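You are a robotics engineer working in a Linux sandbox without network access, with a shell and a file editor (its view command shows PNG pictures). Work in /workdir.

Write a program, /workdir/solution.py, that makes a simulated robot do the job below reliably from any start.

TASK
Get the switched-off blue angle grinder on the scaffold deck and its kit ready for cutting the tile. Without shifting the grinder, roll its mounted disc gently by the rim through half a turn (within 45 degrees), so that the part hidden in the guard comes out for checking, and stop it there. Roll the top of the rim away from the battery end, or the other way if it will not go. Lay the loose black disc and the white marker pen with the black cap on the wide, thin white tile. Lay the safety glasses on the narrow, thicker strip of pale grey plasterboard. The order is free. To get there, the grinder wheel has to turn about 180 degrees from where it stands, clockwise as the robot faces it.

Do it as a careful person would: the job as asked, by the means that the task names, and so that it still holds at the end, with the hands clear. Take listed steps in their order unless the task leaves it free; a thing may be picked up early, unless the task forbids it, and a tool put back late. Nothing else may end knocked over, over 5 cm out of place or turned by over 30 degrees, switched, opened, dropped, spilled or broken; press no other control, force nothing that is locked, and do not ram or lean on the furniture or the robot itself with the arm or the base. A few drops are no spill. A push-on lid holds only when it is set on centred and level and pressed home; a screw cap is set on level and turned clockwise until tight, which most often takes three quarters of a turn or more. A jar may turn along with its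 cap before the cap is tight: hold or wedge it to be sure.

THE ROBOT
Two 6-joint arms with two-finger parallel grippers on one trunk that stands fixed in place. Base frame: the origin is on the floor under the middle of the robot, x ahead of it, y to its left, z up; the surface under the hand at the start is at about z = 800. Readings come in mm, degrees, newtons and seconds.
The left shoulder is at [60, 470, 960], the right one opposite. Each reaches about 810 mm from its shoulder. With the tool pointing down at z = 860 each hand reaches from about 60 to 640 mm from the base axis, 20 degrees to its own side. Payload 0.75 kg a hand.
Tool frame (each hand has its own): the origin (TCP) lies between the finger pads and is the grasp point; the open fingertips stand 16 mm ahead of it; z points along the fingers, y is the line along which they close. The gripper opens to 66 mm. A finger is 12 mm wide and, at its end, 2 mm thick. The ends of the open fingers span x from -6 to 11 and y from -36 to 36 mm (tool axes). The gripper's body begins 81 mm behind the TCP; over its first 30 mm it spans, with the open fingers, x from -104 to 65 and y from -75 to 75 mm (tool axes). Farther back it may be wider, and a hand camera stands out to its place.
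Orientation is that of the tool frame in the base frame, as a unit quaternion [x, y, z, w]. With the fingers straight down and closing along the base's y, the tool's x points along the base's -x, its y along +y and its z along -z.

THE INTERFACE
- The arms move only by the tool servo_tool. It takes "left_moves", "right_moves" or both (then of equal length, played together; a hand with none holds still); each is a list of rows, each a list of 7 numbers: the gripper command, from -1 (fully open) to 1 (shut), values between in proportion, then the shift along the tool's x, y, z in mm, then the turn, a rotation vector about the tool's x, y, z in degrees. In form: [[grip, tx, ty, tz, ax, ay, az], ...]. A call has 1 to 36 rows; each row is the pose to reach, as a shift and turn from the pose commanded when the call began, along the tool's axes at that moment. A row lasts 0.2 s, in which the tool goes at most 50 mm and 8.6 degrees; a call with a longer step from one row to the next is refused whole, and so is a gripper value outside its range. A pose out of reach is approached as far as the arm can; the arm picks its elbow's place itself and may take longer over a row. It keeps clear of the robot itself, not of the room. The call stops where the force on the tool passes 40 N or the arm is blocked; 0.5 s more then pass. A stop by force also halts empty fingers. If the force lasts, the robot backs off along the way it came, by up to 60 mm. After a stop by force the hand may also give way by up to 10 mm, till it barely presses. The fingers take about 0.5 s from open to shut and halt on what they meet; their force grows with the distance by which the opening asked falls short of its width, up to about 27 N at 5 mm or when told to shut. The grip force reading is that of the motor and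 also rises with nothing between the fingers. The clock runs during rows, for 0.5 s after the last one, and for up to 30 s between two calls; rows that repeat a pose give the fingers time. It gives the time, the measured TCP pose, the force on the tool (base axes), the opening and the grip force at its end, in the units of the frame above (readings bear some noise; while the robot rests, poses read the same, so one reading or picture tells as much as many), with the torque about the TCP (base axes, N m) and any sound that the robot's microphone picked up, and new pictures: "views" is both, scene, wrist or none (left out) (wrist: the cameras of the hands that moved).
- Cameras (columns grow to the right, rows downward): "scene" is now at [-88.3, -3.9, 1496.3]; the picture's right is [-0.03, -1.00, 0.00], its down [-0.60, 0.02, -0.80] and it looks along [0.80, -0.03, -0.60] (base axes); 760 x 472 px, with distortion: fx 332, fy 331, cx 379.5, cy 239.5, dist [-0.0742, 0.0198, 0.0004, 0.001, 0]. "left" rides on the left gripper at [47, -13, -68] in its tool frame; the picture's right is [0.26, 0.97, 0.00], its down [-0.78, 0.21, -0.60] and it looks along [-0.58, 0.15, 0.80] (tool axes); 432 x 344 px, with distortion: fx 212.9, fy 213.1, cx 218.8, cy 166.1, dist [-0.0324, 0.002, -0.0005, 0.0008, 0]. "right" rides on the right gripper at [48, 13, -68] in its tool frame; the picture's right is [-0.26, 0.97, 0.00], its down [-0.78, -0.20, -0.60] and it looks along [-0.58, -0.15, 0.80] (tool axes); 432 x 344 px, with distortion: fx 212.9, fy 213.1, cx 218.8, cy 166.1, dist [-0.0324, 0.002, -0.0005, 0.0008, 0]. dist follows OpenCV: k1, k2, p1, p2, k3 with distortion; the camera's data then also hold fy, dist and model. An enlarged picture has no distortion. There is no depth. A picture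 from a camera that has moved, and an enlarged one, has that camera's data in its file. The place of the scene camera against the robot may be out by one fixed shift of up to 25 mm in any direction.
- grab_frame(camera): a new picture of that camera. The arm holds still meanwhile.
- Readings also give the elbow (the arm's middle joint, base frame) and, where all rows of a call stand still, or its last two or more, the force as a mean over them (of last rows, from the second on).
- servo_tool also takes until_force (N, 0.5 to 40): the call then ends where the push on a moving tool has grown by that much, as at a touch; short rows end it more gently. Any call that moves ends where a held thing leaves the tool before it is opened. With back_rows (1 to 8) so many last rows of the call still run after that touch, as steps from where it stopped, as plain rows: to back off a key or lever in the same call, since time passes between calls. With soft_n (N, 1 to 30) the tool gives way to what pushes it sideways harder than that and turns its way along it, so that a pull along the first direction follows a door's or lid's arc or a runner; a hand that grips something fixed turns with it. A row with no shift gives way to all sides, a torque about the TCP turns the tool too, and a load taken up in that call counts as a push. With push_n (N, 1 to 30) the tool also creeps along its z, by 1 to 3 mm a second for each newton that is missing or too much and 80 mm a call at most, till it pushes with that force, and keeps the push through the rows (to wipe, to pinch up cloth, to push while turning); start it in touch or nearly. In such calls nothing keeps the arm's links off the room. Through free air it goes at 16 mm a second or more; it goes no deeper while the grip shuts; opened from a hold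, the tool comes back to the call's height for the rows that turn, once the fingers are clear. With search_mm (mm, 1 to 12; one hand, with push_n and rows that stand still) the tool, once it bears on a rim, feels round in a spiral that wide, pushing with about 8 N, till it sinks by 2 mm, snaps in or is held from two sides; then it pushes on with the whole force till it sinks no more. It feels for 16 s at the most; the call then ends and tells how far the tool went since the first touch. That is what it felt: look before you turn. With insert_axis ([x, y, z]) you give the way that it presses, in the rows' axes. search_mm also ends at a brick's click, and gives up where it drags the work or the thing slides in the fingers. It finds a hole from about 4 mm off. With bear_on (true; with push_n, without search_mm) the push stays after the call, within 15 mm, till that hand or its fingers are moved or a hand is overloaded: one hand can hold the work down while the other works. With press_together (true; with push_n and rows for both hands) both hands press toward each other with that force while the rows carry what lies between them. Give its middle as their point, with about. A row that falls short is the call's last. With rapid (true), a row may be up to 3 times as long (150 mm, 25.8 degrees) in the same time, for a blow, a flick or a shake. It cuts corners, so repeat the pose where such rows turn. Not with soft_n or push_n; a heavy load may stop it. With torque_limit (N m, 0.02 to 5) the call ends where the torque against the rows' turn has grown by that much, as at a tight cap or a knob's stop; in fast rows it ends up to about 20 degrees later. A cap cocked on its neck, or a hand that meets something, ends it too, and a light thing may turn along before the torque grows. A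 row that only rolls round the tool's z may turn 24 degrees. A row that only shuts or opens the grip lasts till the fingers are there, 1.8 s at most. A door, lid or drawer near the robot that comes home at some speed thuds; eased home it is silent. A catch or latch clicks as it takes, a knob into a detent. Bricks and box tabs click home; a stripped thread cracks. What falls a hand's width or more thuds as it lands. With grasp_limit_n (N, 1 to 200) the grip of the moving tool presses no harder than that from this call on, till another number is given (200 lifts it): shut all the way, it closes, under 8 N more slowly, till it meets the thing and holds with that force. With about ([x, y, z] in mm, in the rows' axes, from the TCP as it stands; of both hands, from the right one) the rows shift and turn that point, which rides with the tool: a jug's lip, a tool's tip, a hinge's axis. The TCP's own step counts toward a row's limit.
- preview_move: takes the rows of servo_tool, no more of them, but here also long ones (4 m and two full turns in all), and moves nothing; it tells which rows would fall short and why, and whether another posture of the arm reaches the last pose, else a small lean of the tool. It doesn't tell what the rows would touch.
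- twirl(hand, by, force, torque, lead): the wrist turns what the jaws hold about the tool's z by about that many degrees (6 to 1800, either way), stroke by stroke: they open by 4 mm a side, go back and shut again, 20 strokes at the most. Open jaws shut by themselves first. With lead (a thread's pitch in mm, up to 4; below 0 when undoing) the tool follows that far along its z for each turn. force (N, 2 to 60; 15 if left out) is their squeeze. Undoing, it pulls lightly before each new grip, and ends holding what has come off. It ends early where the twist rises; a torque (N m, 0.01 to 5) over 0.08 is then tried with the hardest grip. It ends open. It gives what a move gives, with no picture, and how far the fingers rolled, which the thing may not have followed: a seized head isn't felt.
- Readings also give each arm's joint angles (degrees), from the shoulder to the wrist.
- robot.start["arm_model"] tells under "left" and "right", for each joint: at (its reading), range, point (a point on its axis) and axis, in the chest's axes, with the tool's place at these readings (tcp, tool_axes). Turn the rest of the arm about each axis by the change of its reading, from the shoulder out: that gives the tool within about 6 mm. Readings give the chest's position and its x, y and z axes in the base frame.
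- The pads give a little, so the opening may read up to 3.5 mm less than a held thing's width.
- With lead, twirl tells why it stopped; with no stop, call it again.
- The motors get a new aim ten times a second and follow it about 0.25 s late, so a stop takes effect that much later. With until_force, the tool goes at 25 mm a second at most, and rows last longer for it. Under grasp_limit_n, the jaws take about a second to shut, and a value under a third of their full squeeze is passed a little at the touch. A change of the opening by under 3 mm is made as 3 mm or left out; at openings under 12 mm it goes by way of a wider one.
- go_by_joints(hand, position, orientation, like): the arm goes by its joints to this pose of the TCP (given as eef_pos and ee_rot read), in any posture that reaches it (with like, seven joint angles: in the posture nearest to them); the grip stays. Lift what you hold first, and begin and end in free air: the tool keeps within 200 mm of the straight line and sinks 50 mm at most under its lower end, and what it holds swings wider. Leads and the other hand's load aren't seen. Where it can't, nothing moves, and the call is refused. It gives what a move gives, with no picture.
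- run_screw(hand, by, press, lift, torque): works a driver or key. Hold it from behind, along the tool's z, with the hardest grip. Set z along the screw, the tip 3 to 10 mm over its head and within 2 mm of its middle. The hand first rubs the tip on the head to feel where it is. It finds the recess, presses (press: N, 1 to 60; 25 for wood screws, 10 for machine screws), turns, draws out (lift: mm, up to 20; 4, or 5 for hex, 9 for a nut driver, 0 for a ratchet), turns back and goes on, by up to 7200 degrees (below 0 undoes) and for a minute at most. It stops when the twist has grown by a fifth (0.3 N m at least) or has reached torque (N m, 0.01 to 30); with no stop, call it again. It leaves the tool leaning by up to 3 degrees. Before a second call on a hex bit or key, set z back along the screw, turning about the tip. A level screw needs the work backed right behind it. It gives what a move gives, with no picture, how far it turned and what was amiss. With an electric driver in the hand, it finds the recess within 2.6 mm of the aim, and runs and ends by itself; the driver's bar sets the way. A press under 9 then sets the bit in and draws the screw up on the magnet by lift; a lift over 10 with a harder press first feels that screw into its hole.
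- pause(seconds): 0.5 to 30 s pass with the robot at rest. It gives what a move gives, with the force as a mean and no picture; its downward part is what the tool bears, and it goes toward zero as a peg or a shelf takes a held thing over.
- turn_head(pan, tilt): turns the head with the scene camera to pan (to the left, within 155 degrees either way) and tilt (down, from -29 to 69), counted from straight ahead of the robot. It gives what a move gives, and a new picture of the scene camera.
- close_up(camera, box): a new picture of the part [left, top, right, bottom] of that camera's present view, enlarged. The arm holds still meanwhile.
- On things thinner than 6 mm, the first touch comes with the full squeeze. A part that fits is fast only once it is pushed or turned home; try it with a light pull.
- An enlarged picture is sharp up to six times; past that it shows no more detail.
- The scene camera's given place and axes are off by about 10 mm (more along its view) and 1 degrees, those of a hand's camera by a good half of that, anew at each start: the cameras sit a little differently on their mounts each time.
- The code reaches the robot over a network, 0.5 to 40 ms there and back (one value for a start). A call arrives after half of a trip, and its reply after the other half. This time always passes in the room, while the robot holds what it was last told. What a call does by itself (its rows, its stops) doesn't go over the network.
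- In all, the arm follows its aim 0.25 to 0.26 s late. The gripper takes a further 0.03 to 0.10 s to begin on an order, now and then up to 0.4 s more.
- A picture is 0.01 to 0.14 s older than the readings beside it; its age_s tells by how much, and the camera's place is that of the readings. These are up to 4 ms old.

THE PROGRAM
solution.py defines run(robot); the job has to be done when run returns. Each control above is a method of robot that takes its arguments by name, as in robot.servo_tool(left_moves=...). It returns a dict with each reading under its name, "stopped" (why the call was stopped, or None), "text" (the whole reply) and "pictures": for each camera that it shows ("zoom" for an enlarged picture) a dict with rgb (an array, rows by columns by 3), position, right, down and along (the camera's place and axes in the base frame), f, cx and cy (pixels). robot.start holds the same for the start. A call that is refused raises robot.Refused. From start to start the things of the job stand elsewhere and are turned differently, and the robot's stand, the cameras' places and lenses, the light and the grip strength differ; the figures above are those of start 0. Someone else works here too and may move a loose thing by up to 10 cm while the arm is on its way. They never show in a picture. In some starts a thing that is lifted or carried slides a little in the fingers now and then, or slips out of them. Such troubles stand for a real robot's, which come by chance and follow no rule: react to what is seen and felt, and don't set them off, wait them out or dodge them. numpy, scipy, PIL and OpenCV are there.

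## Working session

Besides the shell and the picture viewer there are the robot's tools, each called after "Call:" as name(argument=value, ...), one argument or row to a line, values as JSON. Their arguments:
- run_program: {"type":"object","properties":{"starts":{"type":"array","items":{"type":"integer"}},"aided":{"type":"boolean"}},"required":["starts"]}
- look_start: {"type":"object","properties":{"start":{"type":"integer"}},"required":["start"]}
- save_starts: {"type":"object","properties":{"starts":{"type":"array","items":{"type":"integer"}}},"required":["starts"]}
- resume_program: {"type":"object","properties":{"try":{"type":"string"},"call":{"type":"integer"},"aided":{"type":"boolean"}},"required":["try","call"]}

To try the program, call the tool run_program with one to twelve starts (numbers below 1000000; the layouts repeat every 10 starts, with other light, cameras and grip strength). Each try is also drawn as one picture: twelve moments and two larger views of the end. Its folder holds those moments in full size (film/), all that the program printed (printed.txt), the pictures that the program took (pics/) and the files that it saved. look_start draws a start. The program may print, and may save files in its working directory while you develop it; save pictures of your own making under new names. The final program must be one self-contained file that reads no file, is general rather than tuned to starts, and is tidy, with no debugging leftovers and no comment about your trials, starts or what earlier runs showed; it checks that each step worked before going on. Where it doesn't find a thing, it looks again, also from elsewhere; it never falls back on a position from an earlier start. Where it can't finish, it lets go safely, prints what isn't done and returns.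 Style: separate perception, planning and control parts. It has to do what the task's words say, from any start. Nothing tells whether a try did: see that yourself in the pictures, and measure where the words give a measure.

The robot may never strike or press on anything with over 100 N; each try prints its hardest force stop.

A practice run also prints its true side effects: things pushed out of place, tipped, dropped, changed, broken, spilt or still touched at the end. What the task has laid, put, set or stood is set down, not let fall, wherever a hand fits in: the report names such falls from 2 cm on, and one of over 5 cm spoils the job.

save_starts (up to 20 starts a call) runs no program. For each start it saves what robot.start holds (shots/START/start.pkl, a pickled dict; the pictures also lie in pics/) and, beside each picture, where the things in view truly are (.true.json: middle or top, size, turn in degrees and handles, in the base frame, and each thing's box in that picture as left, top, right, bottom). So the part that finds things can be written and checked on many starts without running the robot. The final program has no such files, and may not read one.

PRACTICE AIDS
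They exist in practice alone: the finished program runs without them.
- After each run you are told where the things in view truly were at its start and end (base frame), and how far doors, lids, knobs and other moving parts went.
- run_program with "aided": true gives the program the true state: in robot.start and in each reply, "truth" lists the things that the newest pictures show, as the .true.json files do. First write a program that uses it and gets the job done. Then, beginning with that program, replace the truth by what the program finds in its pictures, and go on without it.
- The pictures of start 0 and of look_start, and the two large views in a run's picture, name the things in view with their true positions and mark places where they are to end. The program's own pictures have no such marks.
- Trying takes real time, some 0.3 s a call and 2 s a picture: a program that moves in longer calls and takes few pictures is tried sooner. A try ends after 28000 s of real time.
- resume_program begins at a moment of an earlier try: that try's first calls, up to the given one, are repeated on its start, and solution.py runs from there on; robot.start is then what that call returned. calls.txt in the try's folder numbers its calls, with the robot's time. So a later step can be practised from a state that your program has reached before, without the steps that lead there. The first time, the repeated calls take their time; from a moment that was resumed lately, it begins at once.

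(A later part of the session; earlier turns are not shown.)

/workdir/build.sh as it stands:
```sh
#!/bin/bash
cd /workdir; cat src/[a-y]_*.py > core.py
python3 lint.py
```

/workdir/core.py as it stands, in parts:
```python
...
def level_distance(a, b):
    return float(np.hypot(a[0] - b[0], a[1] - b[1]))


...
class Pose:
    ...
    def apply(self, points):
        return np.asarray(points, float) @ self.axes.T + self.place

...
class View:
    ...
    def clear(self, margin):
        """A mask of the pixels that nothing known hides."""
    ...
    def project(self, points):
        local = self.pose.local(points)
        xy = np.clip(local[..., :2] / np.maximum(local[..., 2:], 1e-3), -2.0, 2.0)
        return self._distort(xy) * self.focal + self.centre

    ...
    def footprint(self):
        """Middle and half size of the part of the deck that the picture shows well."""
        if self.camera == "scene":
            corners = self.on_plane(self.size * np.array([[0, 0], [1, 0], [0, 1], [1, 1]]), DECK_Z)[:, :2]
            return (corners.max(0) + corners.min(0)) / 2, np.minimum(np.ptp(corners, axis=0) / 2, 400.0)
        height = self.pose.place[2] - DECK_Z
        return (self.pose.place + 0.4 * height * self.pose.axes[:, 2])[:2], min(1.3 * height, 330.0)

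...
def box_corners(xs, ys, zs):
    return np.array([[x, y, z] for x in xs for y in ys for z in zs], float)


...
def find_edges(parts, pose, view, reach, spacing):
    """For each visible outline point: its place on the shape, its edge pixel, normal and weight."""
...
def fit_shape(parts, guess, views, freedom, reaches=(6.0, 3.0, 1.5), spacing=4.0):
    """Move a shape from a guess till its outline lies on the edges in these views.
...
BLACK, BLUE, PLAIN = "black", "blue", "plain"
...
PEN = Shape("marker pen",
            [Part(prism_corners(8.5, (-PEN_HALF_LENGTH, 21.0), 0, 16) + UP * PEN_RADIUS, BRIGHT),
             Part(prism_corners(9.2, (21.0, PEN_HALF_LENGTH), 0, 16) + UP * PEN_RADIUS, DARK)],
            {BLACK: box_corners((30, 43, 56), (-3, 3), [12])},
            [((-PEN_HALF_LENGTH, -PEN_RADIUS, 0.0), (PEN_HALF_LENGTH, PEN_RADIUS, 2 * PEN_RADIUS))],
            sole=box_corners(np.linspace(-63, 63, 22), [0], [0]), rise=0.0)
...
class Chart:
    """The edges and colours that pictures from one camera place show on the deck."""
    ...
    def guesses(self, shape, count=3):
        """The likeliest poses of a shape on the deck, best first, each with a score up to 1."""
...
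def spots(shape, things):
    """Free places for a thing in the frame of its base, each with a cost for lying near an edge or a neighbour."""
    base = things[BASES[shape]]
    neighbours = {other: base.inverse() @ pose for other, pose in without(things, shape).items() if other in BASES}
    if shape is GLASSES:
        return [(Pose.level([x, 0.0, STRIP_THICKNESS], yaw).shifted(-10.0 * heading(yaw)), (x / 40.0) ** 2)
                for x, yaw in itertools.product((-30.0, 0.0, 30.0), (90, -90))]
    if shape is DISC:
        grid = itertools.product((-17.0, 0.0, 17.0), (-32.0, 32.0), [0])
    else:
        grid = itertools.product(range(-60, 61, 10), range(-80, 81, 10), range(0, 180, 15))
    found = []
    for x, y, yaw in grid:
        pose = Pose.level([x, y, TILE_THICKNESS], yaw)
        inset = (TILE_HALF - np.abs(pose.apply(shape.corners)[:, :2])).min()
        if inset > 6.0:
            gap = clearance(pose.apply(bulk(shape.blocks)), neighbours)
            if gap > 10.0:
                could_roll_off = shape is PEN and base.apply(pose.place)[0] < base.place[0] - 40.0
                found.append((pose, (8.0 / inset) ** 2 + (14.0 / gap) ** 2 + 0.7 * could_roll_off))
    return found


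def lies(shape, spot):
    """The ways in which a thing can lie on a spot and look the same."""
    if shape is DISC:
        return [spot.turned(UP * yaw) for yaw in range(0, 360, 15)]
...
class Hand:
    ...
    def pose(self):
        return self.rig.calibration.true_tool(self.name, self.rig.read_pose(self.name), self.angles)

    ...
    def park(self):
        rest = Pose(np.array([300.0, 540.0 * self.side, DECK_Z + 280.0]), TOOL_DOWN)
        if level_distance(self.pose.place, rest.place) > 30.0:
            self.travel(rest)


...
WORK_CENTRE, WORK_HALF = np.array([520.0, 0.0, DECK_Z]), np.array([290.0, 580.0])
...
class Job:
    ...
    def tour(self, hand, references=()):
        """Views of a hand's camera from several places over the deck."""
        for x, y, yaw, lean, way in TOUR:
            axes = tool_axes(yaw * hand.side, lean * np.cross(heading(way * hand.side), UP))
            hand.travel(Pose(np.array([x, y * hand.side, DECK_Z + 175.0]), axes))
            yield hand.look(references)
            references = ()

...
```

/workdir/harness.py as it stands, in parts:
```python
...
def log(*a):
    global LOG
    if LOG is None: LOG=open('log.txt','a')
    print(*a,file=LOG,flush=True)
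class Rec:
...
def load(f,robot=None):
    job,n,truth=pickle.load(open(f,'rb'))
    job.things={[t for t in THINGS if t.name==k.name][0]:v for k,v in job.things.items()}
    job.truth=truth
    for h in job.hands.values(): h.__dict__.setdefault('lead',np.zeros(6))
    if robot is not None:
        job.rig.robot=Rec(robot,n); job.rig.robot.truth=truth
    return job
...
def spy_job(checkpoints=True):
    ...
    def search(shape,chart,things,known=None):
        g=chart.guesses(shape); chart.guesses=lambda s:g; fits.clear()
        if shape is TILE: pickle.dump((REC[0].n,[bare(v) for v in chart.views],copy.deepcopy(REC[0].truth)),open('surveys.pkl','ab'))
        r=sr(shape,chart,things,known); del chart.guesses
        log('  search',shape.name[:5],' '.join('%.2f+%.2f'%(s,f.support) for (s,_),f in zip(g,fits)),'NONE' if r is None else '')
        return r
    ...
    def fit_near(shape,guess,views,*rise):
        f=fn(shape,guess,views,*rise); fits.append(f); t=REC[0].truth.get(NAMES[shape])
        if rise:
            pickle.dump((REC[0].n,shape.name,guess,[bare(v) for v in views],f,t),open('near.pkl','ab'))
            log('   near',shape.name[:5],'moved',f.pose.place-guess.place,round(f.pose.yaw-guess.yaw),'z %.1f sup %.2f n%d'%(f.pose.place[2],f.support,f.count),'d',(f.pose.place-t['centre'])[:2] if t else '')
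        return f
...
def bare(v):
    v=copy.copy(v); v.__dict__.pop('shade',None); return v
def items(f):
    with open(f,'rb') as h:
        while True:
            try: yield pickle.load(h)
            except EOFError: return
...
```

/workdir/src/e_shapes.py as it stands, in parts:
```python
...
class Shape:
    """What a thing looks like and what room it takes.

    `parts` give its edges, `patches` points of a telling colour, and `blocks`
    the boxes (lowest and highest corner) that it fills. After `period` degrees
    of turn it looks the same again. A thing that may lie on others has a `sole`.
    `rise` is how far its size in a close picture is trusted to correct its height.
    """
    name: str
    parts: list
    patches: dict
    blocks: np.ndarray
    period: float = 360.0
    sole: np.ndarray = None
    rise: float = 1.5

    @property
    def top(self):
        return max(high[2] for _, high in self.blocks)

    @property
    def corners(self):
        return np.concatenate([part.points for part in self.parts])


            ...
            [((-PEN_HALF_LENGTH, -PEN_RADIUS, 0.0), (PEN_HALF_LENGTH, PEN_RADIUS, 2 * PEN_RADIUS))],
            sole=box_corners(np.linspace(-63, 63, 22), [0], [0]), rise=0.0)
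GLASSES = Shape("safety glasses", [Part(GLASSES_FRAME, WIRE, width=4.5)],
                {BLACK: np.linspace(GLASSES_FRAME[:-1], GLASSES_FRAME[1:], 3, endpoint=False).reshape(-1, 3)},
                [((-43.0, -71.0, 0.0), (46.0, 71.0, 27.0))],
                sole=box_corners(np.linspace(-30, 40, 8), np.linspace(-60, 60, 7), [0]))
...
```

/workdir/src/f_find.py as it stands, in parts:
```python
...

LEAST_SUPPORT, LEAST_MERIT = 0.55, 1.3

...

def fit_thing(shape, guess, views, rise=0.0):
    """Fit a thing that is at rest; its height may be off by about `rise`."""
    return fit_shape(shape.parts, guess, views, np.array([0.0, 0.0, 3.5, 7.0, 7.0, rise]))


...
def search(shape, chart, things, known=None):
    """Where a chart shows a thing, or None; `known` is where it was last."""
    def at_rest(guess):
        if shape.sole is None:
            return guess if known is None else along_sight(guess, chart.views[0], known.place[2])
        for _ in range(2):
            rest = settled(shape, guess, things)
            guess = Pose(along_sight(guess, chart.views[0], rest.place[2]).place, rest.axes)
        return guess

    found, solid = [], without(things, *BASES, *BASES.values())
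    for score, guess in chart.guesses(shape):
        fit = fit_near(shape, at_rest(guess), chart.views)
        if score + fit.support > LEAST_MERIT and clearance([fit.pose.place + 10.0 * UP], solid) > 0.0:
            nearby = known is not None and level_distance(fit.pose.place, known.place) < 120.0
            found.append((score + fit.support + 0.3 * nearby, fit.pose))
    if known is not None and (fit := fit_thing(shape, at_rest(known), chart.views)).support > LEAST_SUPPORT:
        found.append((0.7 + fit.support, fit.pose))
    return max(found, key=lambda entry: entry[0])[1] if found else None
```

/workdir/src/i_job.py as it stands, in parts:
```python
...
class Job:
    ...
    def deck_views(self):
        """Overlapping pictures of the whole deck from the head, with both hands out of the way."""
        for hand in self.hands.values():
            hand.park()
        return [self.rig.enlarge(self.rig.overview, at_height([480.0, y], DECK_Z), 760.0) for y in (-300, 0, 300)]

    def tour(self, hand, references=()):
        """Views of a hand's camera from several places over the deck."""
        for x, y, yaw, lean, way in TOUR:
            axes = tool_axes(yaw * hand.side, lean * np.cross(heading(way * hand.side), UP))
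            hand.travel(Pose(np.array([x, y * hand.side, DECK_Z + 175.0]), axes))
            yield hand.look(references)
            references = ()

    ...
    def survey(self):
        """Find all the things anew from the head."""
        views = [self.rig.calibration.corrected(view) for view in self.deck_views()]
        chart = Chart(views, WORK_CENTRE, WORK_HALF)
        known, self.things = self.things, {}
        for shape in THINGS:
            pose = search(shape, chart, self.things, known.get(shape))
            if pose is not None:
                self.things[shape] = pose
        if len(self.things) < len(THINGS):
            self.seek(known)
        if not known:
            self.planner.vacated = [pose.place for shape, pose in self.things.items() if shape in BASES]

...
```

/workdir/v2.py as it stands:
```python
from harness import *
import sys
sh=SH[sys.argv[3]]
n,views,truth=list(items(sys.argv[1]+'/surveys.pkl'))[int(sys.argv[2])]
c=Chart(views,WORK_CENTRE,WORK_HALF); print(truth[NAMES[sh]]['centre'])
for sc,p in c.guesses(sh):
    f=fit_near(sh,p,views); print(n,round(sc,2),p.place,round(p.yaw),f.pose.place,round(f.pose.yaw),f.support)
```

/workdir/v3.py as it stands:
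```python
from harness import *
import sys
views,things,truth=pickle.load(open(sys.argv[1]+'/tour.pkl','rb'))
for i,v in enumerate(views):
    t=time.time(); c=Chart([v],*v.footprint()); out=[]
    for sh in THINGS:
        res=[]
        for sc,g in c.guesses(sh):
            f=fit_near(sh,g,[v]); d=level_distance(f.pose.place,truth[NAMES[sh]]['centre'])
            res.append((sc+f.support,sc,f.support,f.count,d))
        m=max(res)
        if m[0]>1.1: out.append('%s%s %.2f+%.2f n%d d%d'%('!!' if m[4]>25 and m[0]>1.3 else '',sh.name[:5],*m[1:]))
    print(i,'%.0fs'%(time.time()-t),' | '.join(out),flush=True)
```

```bash
cd /workdir; export OMP_NUM_THREADS=1; cat > v4.py <<'E'
from harness import *
import sys,glob
def data():
    for f in sorted(glob.glob('runs/01[69]_*/surveys.pkl')):
        L=list(items(f))
        for n,views,truth in (L[0],L[-1]): yield f[5:16],Chart(views,WORK_CENTRE,WORK_HALF),truth
    views,things,truth=pickle.load(open('runs/020_start27/tour.pkl','rb'))
    for v in views[1:]: yield 'tour',Chart([v],*v.footprint()),truth
out=[]
for name,c,truth in data():
    for sc,g in c.guesses(PEN,4):
        f=fit_near(PEN,g,c.views); d=level_distance(f.pose.place,truth['marker pen']['centre'])
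        out.append((name,sc,f,d,[bare(v) for v in c.views]))
pickle.dump(out,open('tmp/pens.pkl','wb'))
E
python3 v4.py; cat > v5.py <<'E'
from harness import *
def tone(views,pts):
    o=[]
    for v in views:
        px=v.project(pts); ok=ndimage.map_coordinates(v.clear(1),px.T[::-1],order=0)>0
        o+=list(np.log(ndimage.map_coordinates(v.rgb.astype(float).mean(-1),px[ok].T[::-1],order=1)+10))
    return np.array(o) if o else np.array([np.nan])
R=[]
for name,sc,f,d,views in pickle.load(open('tmp/pens.pkl','rb')):
    sup=[]
    for p in PEN.parts:
        e=np.concatenate([find_edges([p],f.pose,v,1.5,4.0) for v in views]); sup.append((e[:,7]>0).mean() if len(e) else 0)
    cap=tone(views,f.pose.apply(box_corners(np.linspace(28,58,6),(-4,0,4),[9]))); bar=tone(views,f.pose.apply(box_corners(np.linspace(-58,14,12),(-4,0,4),[9])))
    R.append((d<20,sc+f.support,'%s %.2f+%.2f sup %.2f %.2f cap %.2f..%.2f bar %.2f..%.2f contrast %.2f'%(name,sc,f.support,*sup,*np.percentile(cap,[20,80]),*np.percentile(bar,[20,80]),np.percentile(bar,20)-np.percentile(cap,80))))
for t in (True,False):
    print(t)
    for r in sorted((r for r in R if r[0]==t),key=lambda r:-r[1])[:19]: print(' ',r[2])
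E
python3 v5.py
```

```text
True
  016_start29 0.94+0.89 sup 0.99 0.97 cap 4.26..4.34 bar 5.48..5.49 contrast 1.14
  016_start23 0.95+0.88 sup 0.97 0.97 cap 3.86..4.12 bar 5.14..5.34 contrast 1.02
  019_start24 0.95+0.87 sup 1.00 0.96 cap 3.97..4.21 bar 5.24..5.43 contrast 1.03
  016_start23 0.97+0.85 sup 0.95 0.76 cap 4.21..4.32 bar 5.42..5.44 contrast 1.10
  019_start26 0.95+0.85 sup 1.00 0.81 cap 4.21..4.26 bar 5.43..5.45 contrast 1.16
  019_start27 0.92+0.87 sup 0.98 0.82 cap 4.16..4.38 bar 5.44..5.56 contrast 1.07
  016_start29 0.93+0.85 sup 0.97 0.89 cap 4.19..4.24 bar 5.42..5.49 contrast 1.18
  016_start22 0.94+0.84 sup 1.00 0.80 cap 4.28..4.39 bar 5.41..5.43 contrast 1.02
  019_start24 0.92+0.86 sup 0.97 0.82 cap 4.08..4.33 bar 5.34..5.50 contrast 1.01
  016_start22 0.92+0.86 sup 1.00 0.72 cap 3.96..4.45 bar 5.28..5.37 contrast 0.83
  019_start25 0.92+0.84 sup 1.00 0.81 cap 3.80..4.10 bar 5.13..5.33 contrast 1.03
  019_start25 0.93+0.83 sup 1.00 0.81 cap 4.14..4.21 bar 5.40..5.42 contrast 1.19
  019_start26 0.94+0.82 sup 1.00 0.72 cap 3.87..4.16 bar 5.23..5.40 contrast 1.07
  019_start27 0.92+0.82 sup 1.00 0.72 cap 4.05..4.87 bar 5.32..5.48 contrast 0.45
  tour 0.88+0.78 sup 1.00 0.72 cap 3.99..4.04 bar 5.19..5.26 contrast 1.15
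  tour 0.85+0.81 sup 1.00 0.66 cap 3.89..5.18 bar 5.16..5.22 contrast -0.02
  tour 0.91+0.73 sup 1.00 0.72 cap 3.93..3.98 bar 5.24..5.27 contrast 1.26
  tour 0.70+0.48 sup 0.59 0.64 cap 3.94..4.40 bar 4.49..4.90 contrast 0.09
False
  019_start26 0.83+0.72 sup 0.94 0.62 cap 3.99..4.45 bar 4.48..4.65 contrast 0.03
  tour 0.86+0.67 sup 0.98 0.50 cap 3.93..4.03 bar 4.21..4.57 contrast 0.17
  016_start23 0.87+0.64 sup 0.75 0.83 cap 4.22..4.32 bar 5.08..5.22 contrast 0.76
  016_start29 0.84+0.67 sup 0.81 0.56 cap 4.24..4.63 bar 4.91..5.20 contrast 0.27
  016_start29 0.83+0.66 sup 0.82 0.58 cap 4.25..4.62 bar 4.93..5.16 contrast 0.31
  019_start26 0.83+0.66 sup 0.85 0.54 cap 4.15..4.54 bar 4.87..5.15 contrast 0.33
  tour 0.81+0.67 sup 0.94 0.81 cap 4.09..4.26 bar 4.83..5.04 contrast 0.57
  019_start26 0.82+0.66 sup 0.85 0.61 cap 4.09..4.68 bar 4.85..5.17 contrast 0.16
  019_start25 0.85+0.61 sup 0.87 0.62 cap 3.98..4.61 bar 4.83..5.09 contrast 0.21
  019_start25 0.85+0.61 sup 0.86 0.64 cap 4.01..4.69 bar 4.80..5.14 contrast 0.10
  016_start29 0.81+0.65 sup 0.93 0.56 cap 4.05..4.49 bar 4.53..4.80 contrast 0.04
  016_start22 0.82+0.64 sup 0.83 0.42 cap 4.13..4.53 bar 4.84..5.12 contrast 0.31
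  016_start29 0.83+0.63 sup 0.89 0.58 cap 4.11..4.48 bar 4.60..4.84 contrast 0.12
  019_start25 0.84+0.61 sup 0.73 0.64 cap 4.19..4.39 bar 3.61..4.71 contrast -0.78
  016_start22 0.81+0.63 sup 0.95 0.47 cap 3.87..4.41 bar 4.49..4.74 contrast 0.08
  019_start26 0.83+0.61 sup 0.91 0.54 cap 3.82..4.40 bar 4.58..4.93 contrast 0.18
  tour 0.83+0.61 sup 0.91 0.86 cap 4.09..4.27 bar 4.89..5.07 contrast 0.62
  tour 0.79+0.64 sup 0.92 0.83 cap 4.12..4.27 bar 4.90..5.09 contrast 0.63
  019_start25 0.83+0.60 sup 0.72 0.64 cap 4.17..4.39 bar 3.86..4.69 contrast -0.53
```

```bash
cd /workdir; export OMP_NUM_THREADS=1; sed -n 48,124p src/b_camera.py; cat > v6.py <<'E'
from harness import *
import glob
def tone(views,pts):
    o=[]
    for v in views:
        px=v.project(pts); ok=ndimage.map_coordinates(v.clear(1),px.T[::-1],order=0)>0
        o+=list(np.log(ndimage.map_coordinates(v.rgb.astype(float).mean(-1),px[ok].T[::-1],order=1)+10))
    return np.array(o)
def con(pose,views):
    cap=tone(views,pose.apply(PEN.patches[BLACK])); bar=tone(views,pose.apply(box_corners(np.linspace(-55,10,6),(-3,3),[12])))
    return np.median(bar)-np.median(cap) if len(cap) and len(bar) else np.nan
R=[(d<20,con(f.pose,views)) for name,sc,f,d,views in pickle.load(open('tmp/pens.pkl','rb'))]
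print('true',np.sort([c for t,c in R if t]).round(2).tolist()); print('false',np.sort([c for t,c in R if not t])[::-1][:25].round(2).tolist())
for f in sorted(glob.glob('runs/01[69]_*/near.pkl')):
    print(f[5:16],['%.2f/%.2f'%(fit.support,con(fit.pose,views)) for n,name,g,views,fit,t in items(f) if name=='marker pen'])
E
python3 v6.py
```

```text
    def slopes(self, pixels):
        """Pixels as tangents of their angle from the camera's axis."""
        bent = (np.asarray(pixels, float) - self.centre) / self.focal
        xy = bent
        for _ in range(8):
            xy = xy + bent - self._distort(xy)
        return xy

    def on_plane(self, pixels, z):
        xy = self.slopes(pixels)
        rays = np.concatenate([xy, np.ones_like(xy[..., :1])], -1) @ self.pose.axes.T
        return self.pose.place + rays * (z - self.pose.place[2]) / rays[..., 2:]

    def footprint(self):
        """Middle and half size of the part of the deck that the picture shows well."""
        if self.camera == "scene":
            corners = self.on_plane(self.size * np.array([[0, 0], [1, 0], [0, 1], [1, 1]]), DECK_Z)[:, :2]
            return (corners.max(0) + corners.min(0)) / 2, np.minimum(np.ptp(corners, axis=0) / 2, 400.0)
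        height = self.pose.place[2] - DECK_Z
        return (self.pose.place + 0.4 * height * self.pose.axes[:, 2])[:2], min(1.3 * height, 330.0)

    def pixels_per_mm(self, point):
        return self.focal[0] / np.linalg.norm(point - self.pose.place)


class Plan:
    """A picture redrawn as seen from straight above, true to scale at one height."""

    def __init__(self, view, centre, half, step, z):
        self.step, self.z = step, z
        self.corner = np.asarray(centre[:2], float) - half
        counts = np.round(2 * np.broadcast_to(half, 2) / step).astype(int) + 1
        cells = np.stack(np.meshgrid(*map(np.arange, counts), indexing="ij"), -1)
        pixels = view.project(self.places(cells)).astype(np.float32)
        blur = 0.4 * step * view.pixels_per_mm(at_height(centre, z))
        source = cv2.GaussianBlur(view.rgb, (0, 0), blur) if blur > 0.6 else view.rgb
        self.rgb = cv2.remap(source, pixels, None, cv2.INTER_LINEAR,
                             borderMode=cv2.BORDER_REPLICATE).astype(np.float32)
        self.valid = cv2.remap(view.clear(margin=3), pixels, None, cv2.INTER_NEAREST) > 0
        self.shade = np.log(self.rgb.mean(-1) + 10.0)

    def places(self, cells):
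        xy = self.corner + np.asarray(cells, float) * self.step
        return np.concatenate([xy, np.full_like(xy[..., :1], self.z)], -1)

    def cells(self, points):
        return (np.asarray(points, float)[..., :2] - self.corner) / self.step

    def pattern(self):
        """Brightness and warmth of colour, each against its surroundings."""
        warmth = 2.0 * np.log((self.rgb[..., 0] + 10.0) / (self.rgb[..., 2] + 10.0))
        weight = self.valid.astype(np.float32)
        near = [cv2.GaussianBlur(layer * weight, (0, 0), 40.0 / self.step) for layer in (1, self.shade, warmth)]
        layers = [layer - mean / (near[0] + 1e-6) for layer, mean in zip((self.shade, warmth), near[1:])]
        return np.clip(np.dstack(layers), -0.5, 0.5) * weight[..., None]

    def edge_field(self, blur=0.9, faint=0.012):
        """Cosine and sine of twice each edge's direction, fading where there is no edge."""
        gx, gy = np.gradient(cv2.GaussianBlur(self.shade, (0, 0), blur))
        weight = self.valid / (gx * gx + gy * gy + faint ** 2)
        return ((gx * gx - gy * gy) * weight).astype(np.float32), (2 * gx * gy * weight).astype(np.float32)

    def ring_score(self, edges, radius, width):
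        """How well a circle of this radius fits the edges around each cell (1 at best)."""
        reach = int((radius + 3 * width) / self.step)
        x, y = np.mgrid[-reach:reach + 1, -reach:reach + 1] * self.step
        ring = np.exp(-0.5 * ((np.hypot(x, y) - radius) / width) ** 2)
        ring /= ring.sum()
        angle = 2 * np.arctan2(y, x)
        return (correlate(edges[0], ring * np.cos(angle)) + correlate(edges[1], ring * np.sin(angle)))


def correlate(image, kernel):
    return cv2.filter2D(image.astype(np.float32), -1, kernel.astype(np.float32),
                        borderType=cv2.BORDER_CONSTANT)


true [0.53, 1.17, 1.18, 1.2, 1.2, 1.22, 1.22, 1.23, 1.23, 1.24, 1.24, 1.25, 1.25, 1.26, 1.26, 1.29, 1.29, 1.29]
false [1.74, 1.71, 1.71, 1.7, 1.69, 1.67, 1.64, 1.61, 1.5, 1.47, 1.46, 1.45, 1.45, 1.44, 1.26, 1.06, 1.02, 1.01, 0.97, 0.94, 0.92, 0.9, 0.88, 0.88, 0.87]
016_start22 ['0.83/1.15', '0.33/0.04', '0.86/1.19', '0.84/1.11', '0.80/0.97']
016_start23 ['0.86/1.33', '0.83/1.39', '0.70/1.39']
016_start29 ['0.89/1.21', '0.87/1.31', '0.88/1.36']
019_start24 ['0.85/1.34', '0.84/1.33', '0.85/1.29']
019_start25 ['0.86/1.22', '0.80/1.15', '0.86/1.11']
019_start26 ['0.80/1.18', '0.82/1.12', '0.84/1.06']
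019_start27 ['0.76/1.35', '0.69/1.33', '0.78/1.32']
```

```bash
cd /workdir; export OMP_NUM_THREADS=1; cat > sub.py <<'E'
def sub(p,*pairs):
    p='/workdir/src/'+p; s=open(p).read()
    for a,b in pairs:
        assert s.count(a)==1,(p,a,s.count(a))
        s=s.replace(a,b)
    open(p,'w').write(s)
E
python3 - <<'E'
from sub import sub
sub('b_camera.py',('''    def footprint(self):''','''    def brightness(self, points):
        """The log brightness at those of these points that are in sight."""
        rows_and_columns = self.project(points).T[::-1]
        shown = ndimage.map_coordinates(self.clear(1.0), rows_and_columns, order=0) > 0
        return np.log(ndimage.map_coordinates(self.rgb.mean(-1), rows_and_columns[:, shown], order=1) + 10.0)

    def footprint(self):'''))
sub('e_shapes.py',('''    `rise` is how far its size in a close picture is trusted to correct its height.
''','''    `rise` is how far its size in a close picture is trusted to correct its height,
    and `white` are points that have to show far brighter than its black patch.
'''),('''    rise: float = 1.5
''','''    rise: float = 1.5
    white: np.ndarray = None
'''),('''[0], [0]), rise=0.0)''','''[0], [0]), rise=0.0,
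            white=box_corners(np.linspace(-55, 10, 6), (-3, 3), [12]))'''))
sub('f_find.py',('''def fit_thing(shape, guess, views, rise=0.0):
    """Fit a thing that is at rest; its height may be off by about `rise`."""
    return fit_shape(shape.parts, guess, views, np.array([0.0, 0.0, 3.5, 7.0, 7.0, rise]))
''','''def doubt(shape, pose, views):
    """What speaks against a black and white thing being at this pose: too little contrast."""
    if shape.white is None:
        return 0.0
    white, black = (np.concatenate([view.brightness(pose.apply(points)) for view in views])
                    for points in (shape.white, shape.patches[BLACK]))
    if not (white.size and black.size):
        return 0.2
    return float(np.clip(0.6 * (1.05 - np.median(white) + np.median(black)), 0.0, 0.4))


def fit_thing(shape, guess, views, rise=0.0):
    """Fit a thing that is at rest; its height may be off by about `rise`."""
    fit = fit_shape(shape.parts, guess, views, np.array([0.0, 0.0, 3.5, 7.0, 7.0, rise]))
    return replace(fit, support=fit.support - doubt(shape, fit.pose, views))
'''))
E
./build.sh; python3 v3.py runs/020_start27 | grep -o "^[0-9]* \|[!]*marke[^|]*" | paste -sd' ' ; python3 v2.py runs/016_start23 3 "marker pen"; python3 v2.py runs/019_start26 0 "marker pen"
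```

```text
0  1  marke 0.83+0.46 n92 d322 2  marke 0.81+0.47 n83 d322 3  !!marke 0.68+0.62 n68 d454  4  marke 0.79+0.48 n86 d324 5  marke 0.78+0.40 n92 d321 6  7  !!marke 0.78+0.53 n92 d530  8  !!marke 0.72+0.65 n62 d223 9  marke 0.91+0.73 n92 d13 10  marke 0.70+0.59 n78 d147 11  marke 0.74+0.55 n71 d152 12  marke 0.85+0.81 n88 d9 13  marke 0.88+0.78 n92 d14 14  marke 0.77+0.50 n92 d223 15  !!marke 0.79+0.52 n92 d221
[338.0, -48.0, 816.0]
161 0.96 [335.9 -49.2 800. ] -88 [336.6 -48.  800. ] -85 0.8454545454545455
161 0.88 [ 341.9 -138.   800. ] 92 [ 339.9 -135.9  800. ] 90 0.5638126525644047
161 0.83 [ 341.9 -303.7  800. ] -92 [ 339.  -305.5  800. ] -92 0.5117950447468882
[574.0, 23.0, 809.0]
50 0.94 [576.3  21.6 800. ] 44 [576.   20.7 800. ] 43 0.8228782287822878
50 0.83 [ 296.1 -209.3  800. ] -92 [ 295.5 -203.3  800. ] -89 0.4281468999500937
50 0.83 [ 276.4 -307.9  800. ] 68 [ 275.2 -309.4  800. ] 68 0.3215189873417721
```

```bash
cd /workdir; export OMP_NUM_THREADS=1; python3 - <<'E'
from sub import sub
sub('e_shapes.py',('''    and `white` are points that have to show far brighter than its black patch.
''','''    `white` are points that have to show far brighter than its black patch, and
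    `least_merit` is how well a picture has to match for it to count as found.
'''),('''    white: np.ndarray = None
''','''    white: np.ndarray = None
    least_merit: float = 1.3
'''),('''(-3, 3), [12]))
GLASSES''','''(-3, 3), [12]), least_merit=1.5)
GLASSES'''))
sub('f_find.py',("LEAST_SUPPORT, LEAST_MERIT = 0.55, 1.3","LEAST_SUPPORT = 0.55"),
("> LEAST_MERIT and","> shape.least_merit and"),
('''"""Where a chart shows a thing, or None; `known` is where it was last."""''','''"""The poses at which a chart shows a thing, each with its merit; `known` is where it was last."""'''),
('''    return max(found, key=lambda entry: entry[0])[1] if found else None
''','''    return found


def likeliest(found):
    return max(found, key=lambda entry: entry[0])[1]
'''))
sub('i_job.py',('''            pose = search(shape, chart, self.things, known.get(shape))
            if pose is not None:
                self.things[shape] = pose
        if len(self.things) < len(THINGS):
''','''            if found := search(shape, chart, self.things, known.get(shape)):
                self.things[shape] = likeliest(found)
        if len(self.things) < len(THINGS):
'''),
('''        for hand in self.hands.values():
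            for view in self.tour(hand):
                chart = Chart([view], *view.footprint())
                for shape in (shape for shape in THINGS if shape not in self.things):
                    pose = search(shape, chart, self.things, known.get(shape))
                    if pose is not None:
                        self.things[shape] = pose
                if len(self.things) == len(THINGS):
                    return
            hand.park()
''','''        missing = {shape: [] for shape in THINGS if shape not in self.things}
        for hand in self.hands.values():
            for view in self.tour(hand):
                chart = Chart([view], *view.footprint())
                for shape, found in missing.items():
                    found += search(shape, chart, self.things, known.get(shape))
            hand.park()
        self.things.update({shape: likeliest(found) for shape, found in missing.items() if found})
'''))
s=open('harness.py').read().replace("'NONE' if r is None else ''","'' if r else 'NONE'"); open('harness.py','w').write(s)
E
./build.sh; cp full_dev.py solution.py
```

```text
(no output)
```

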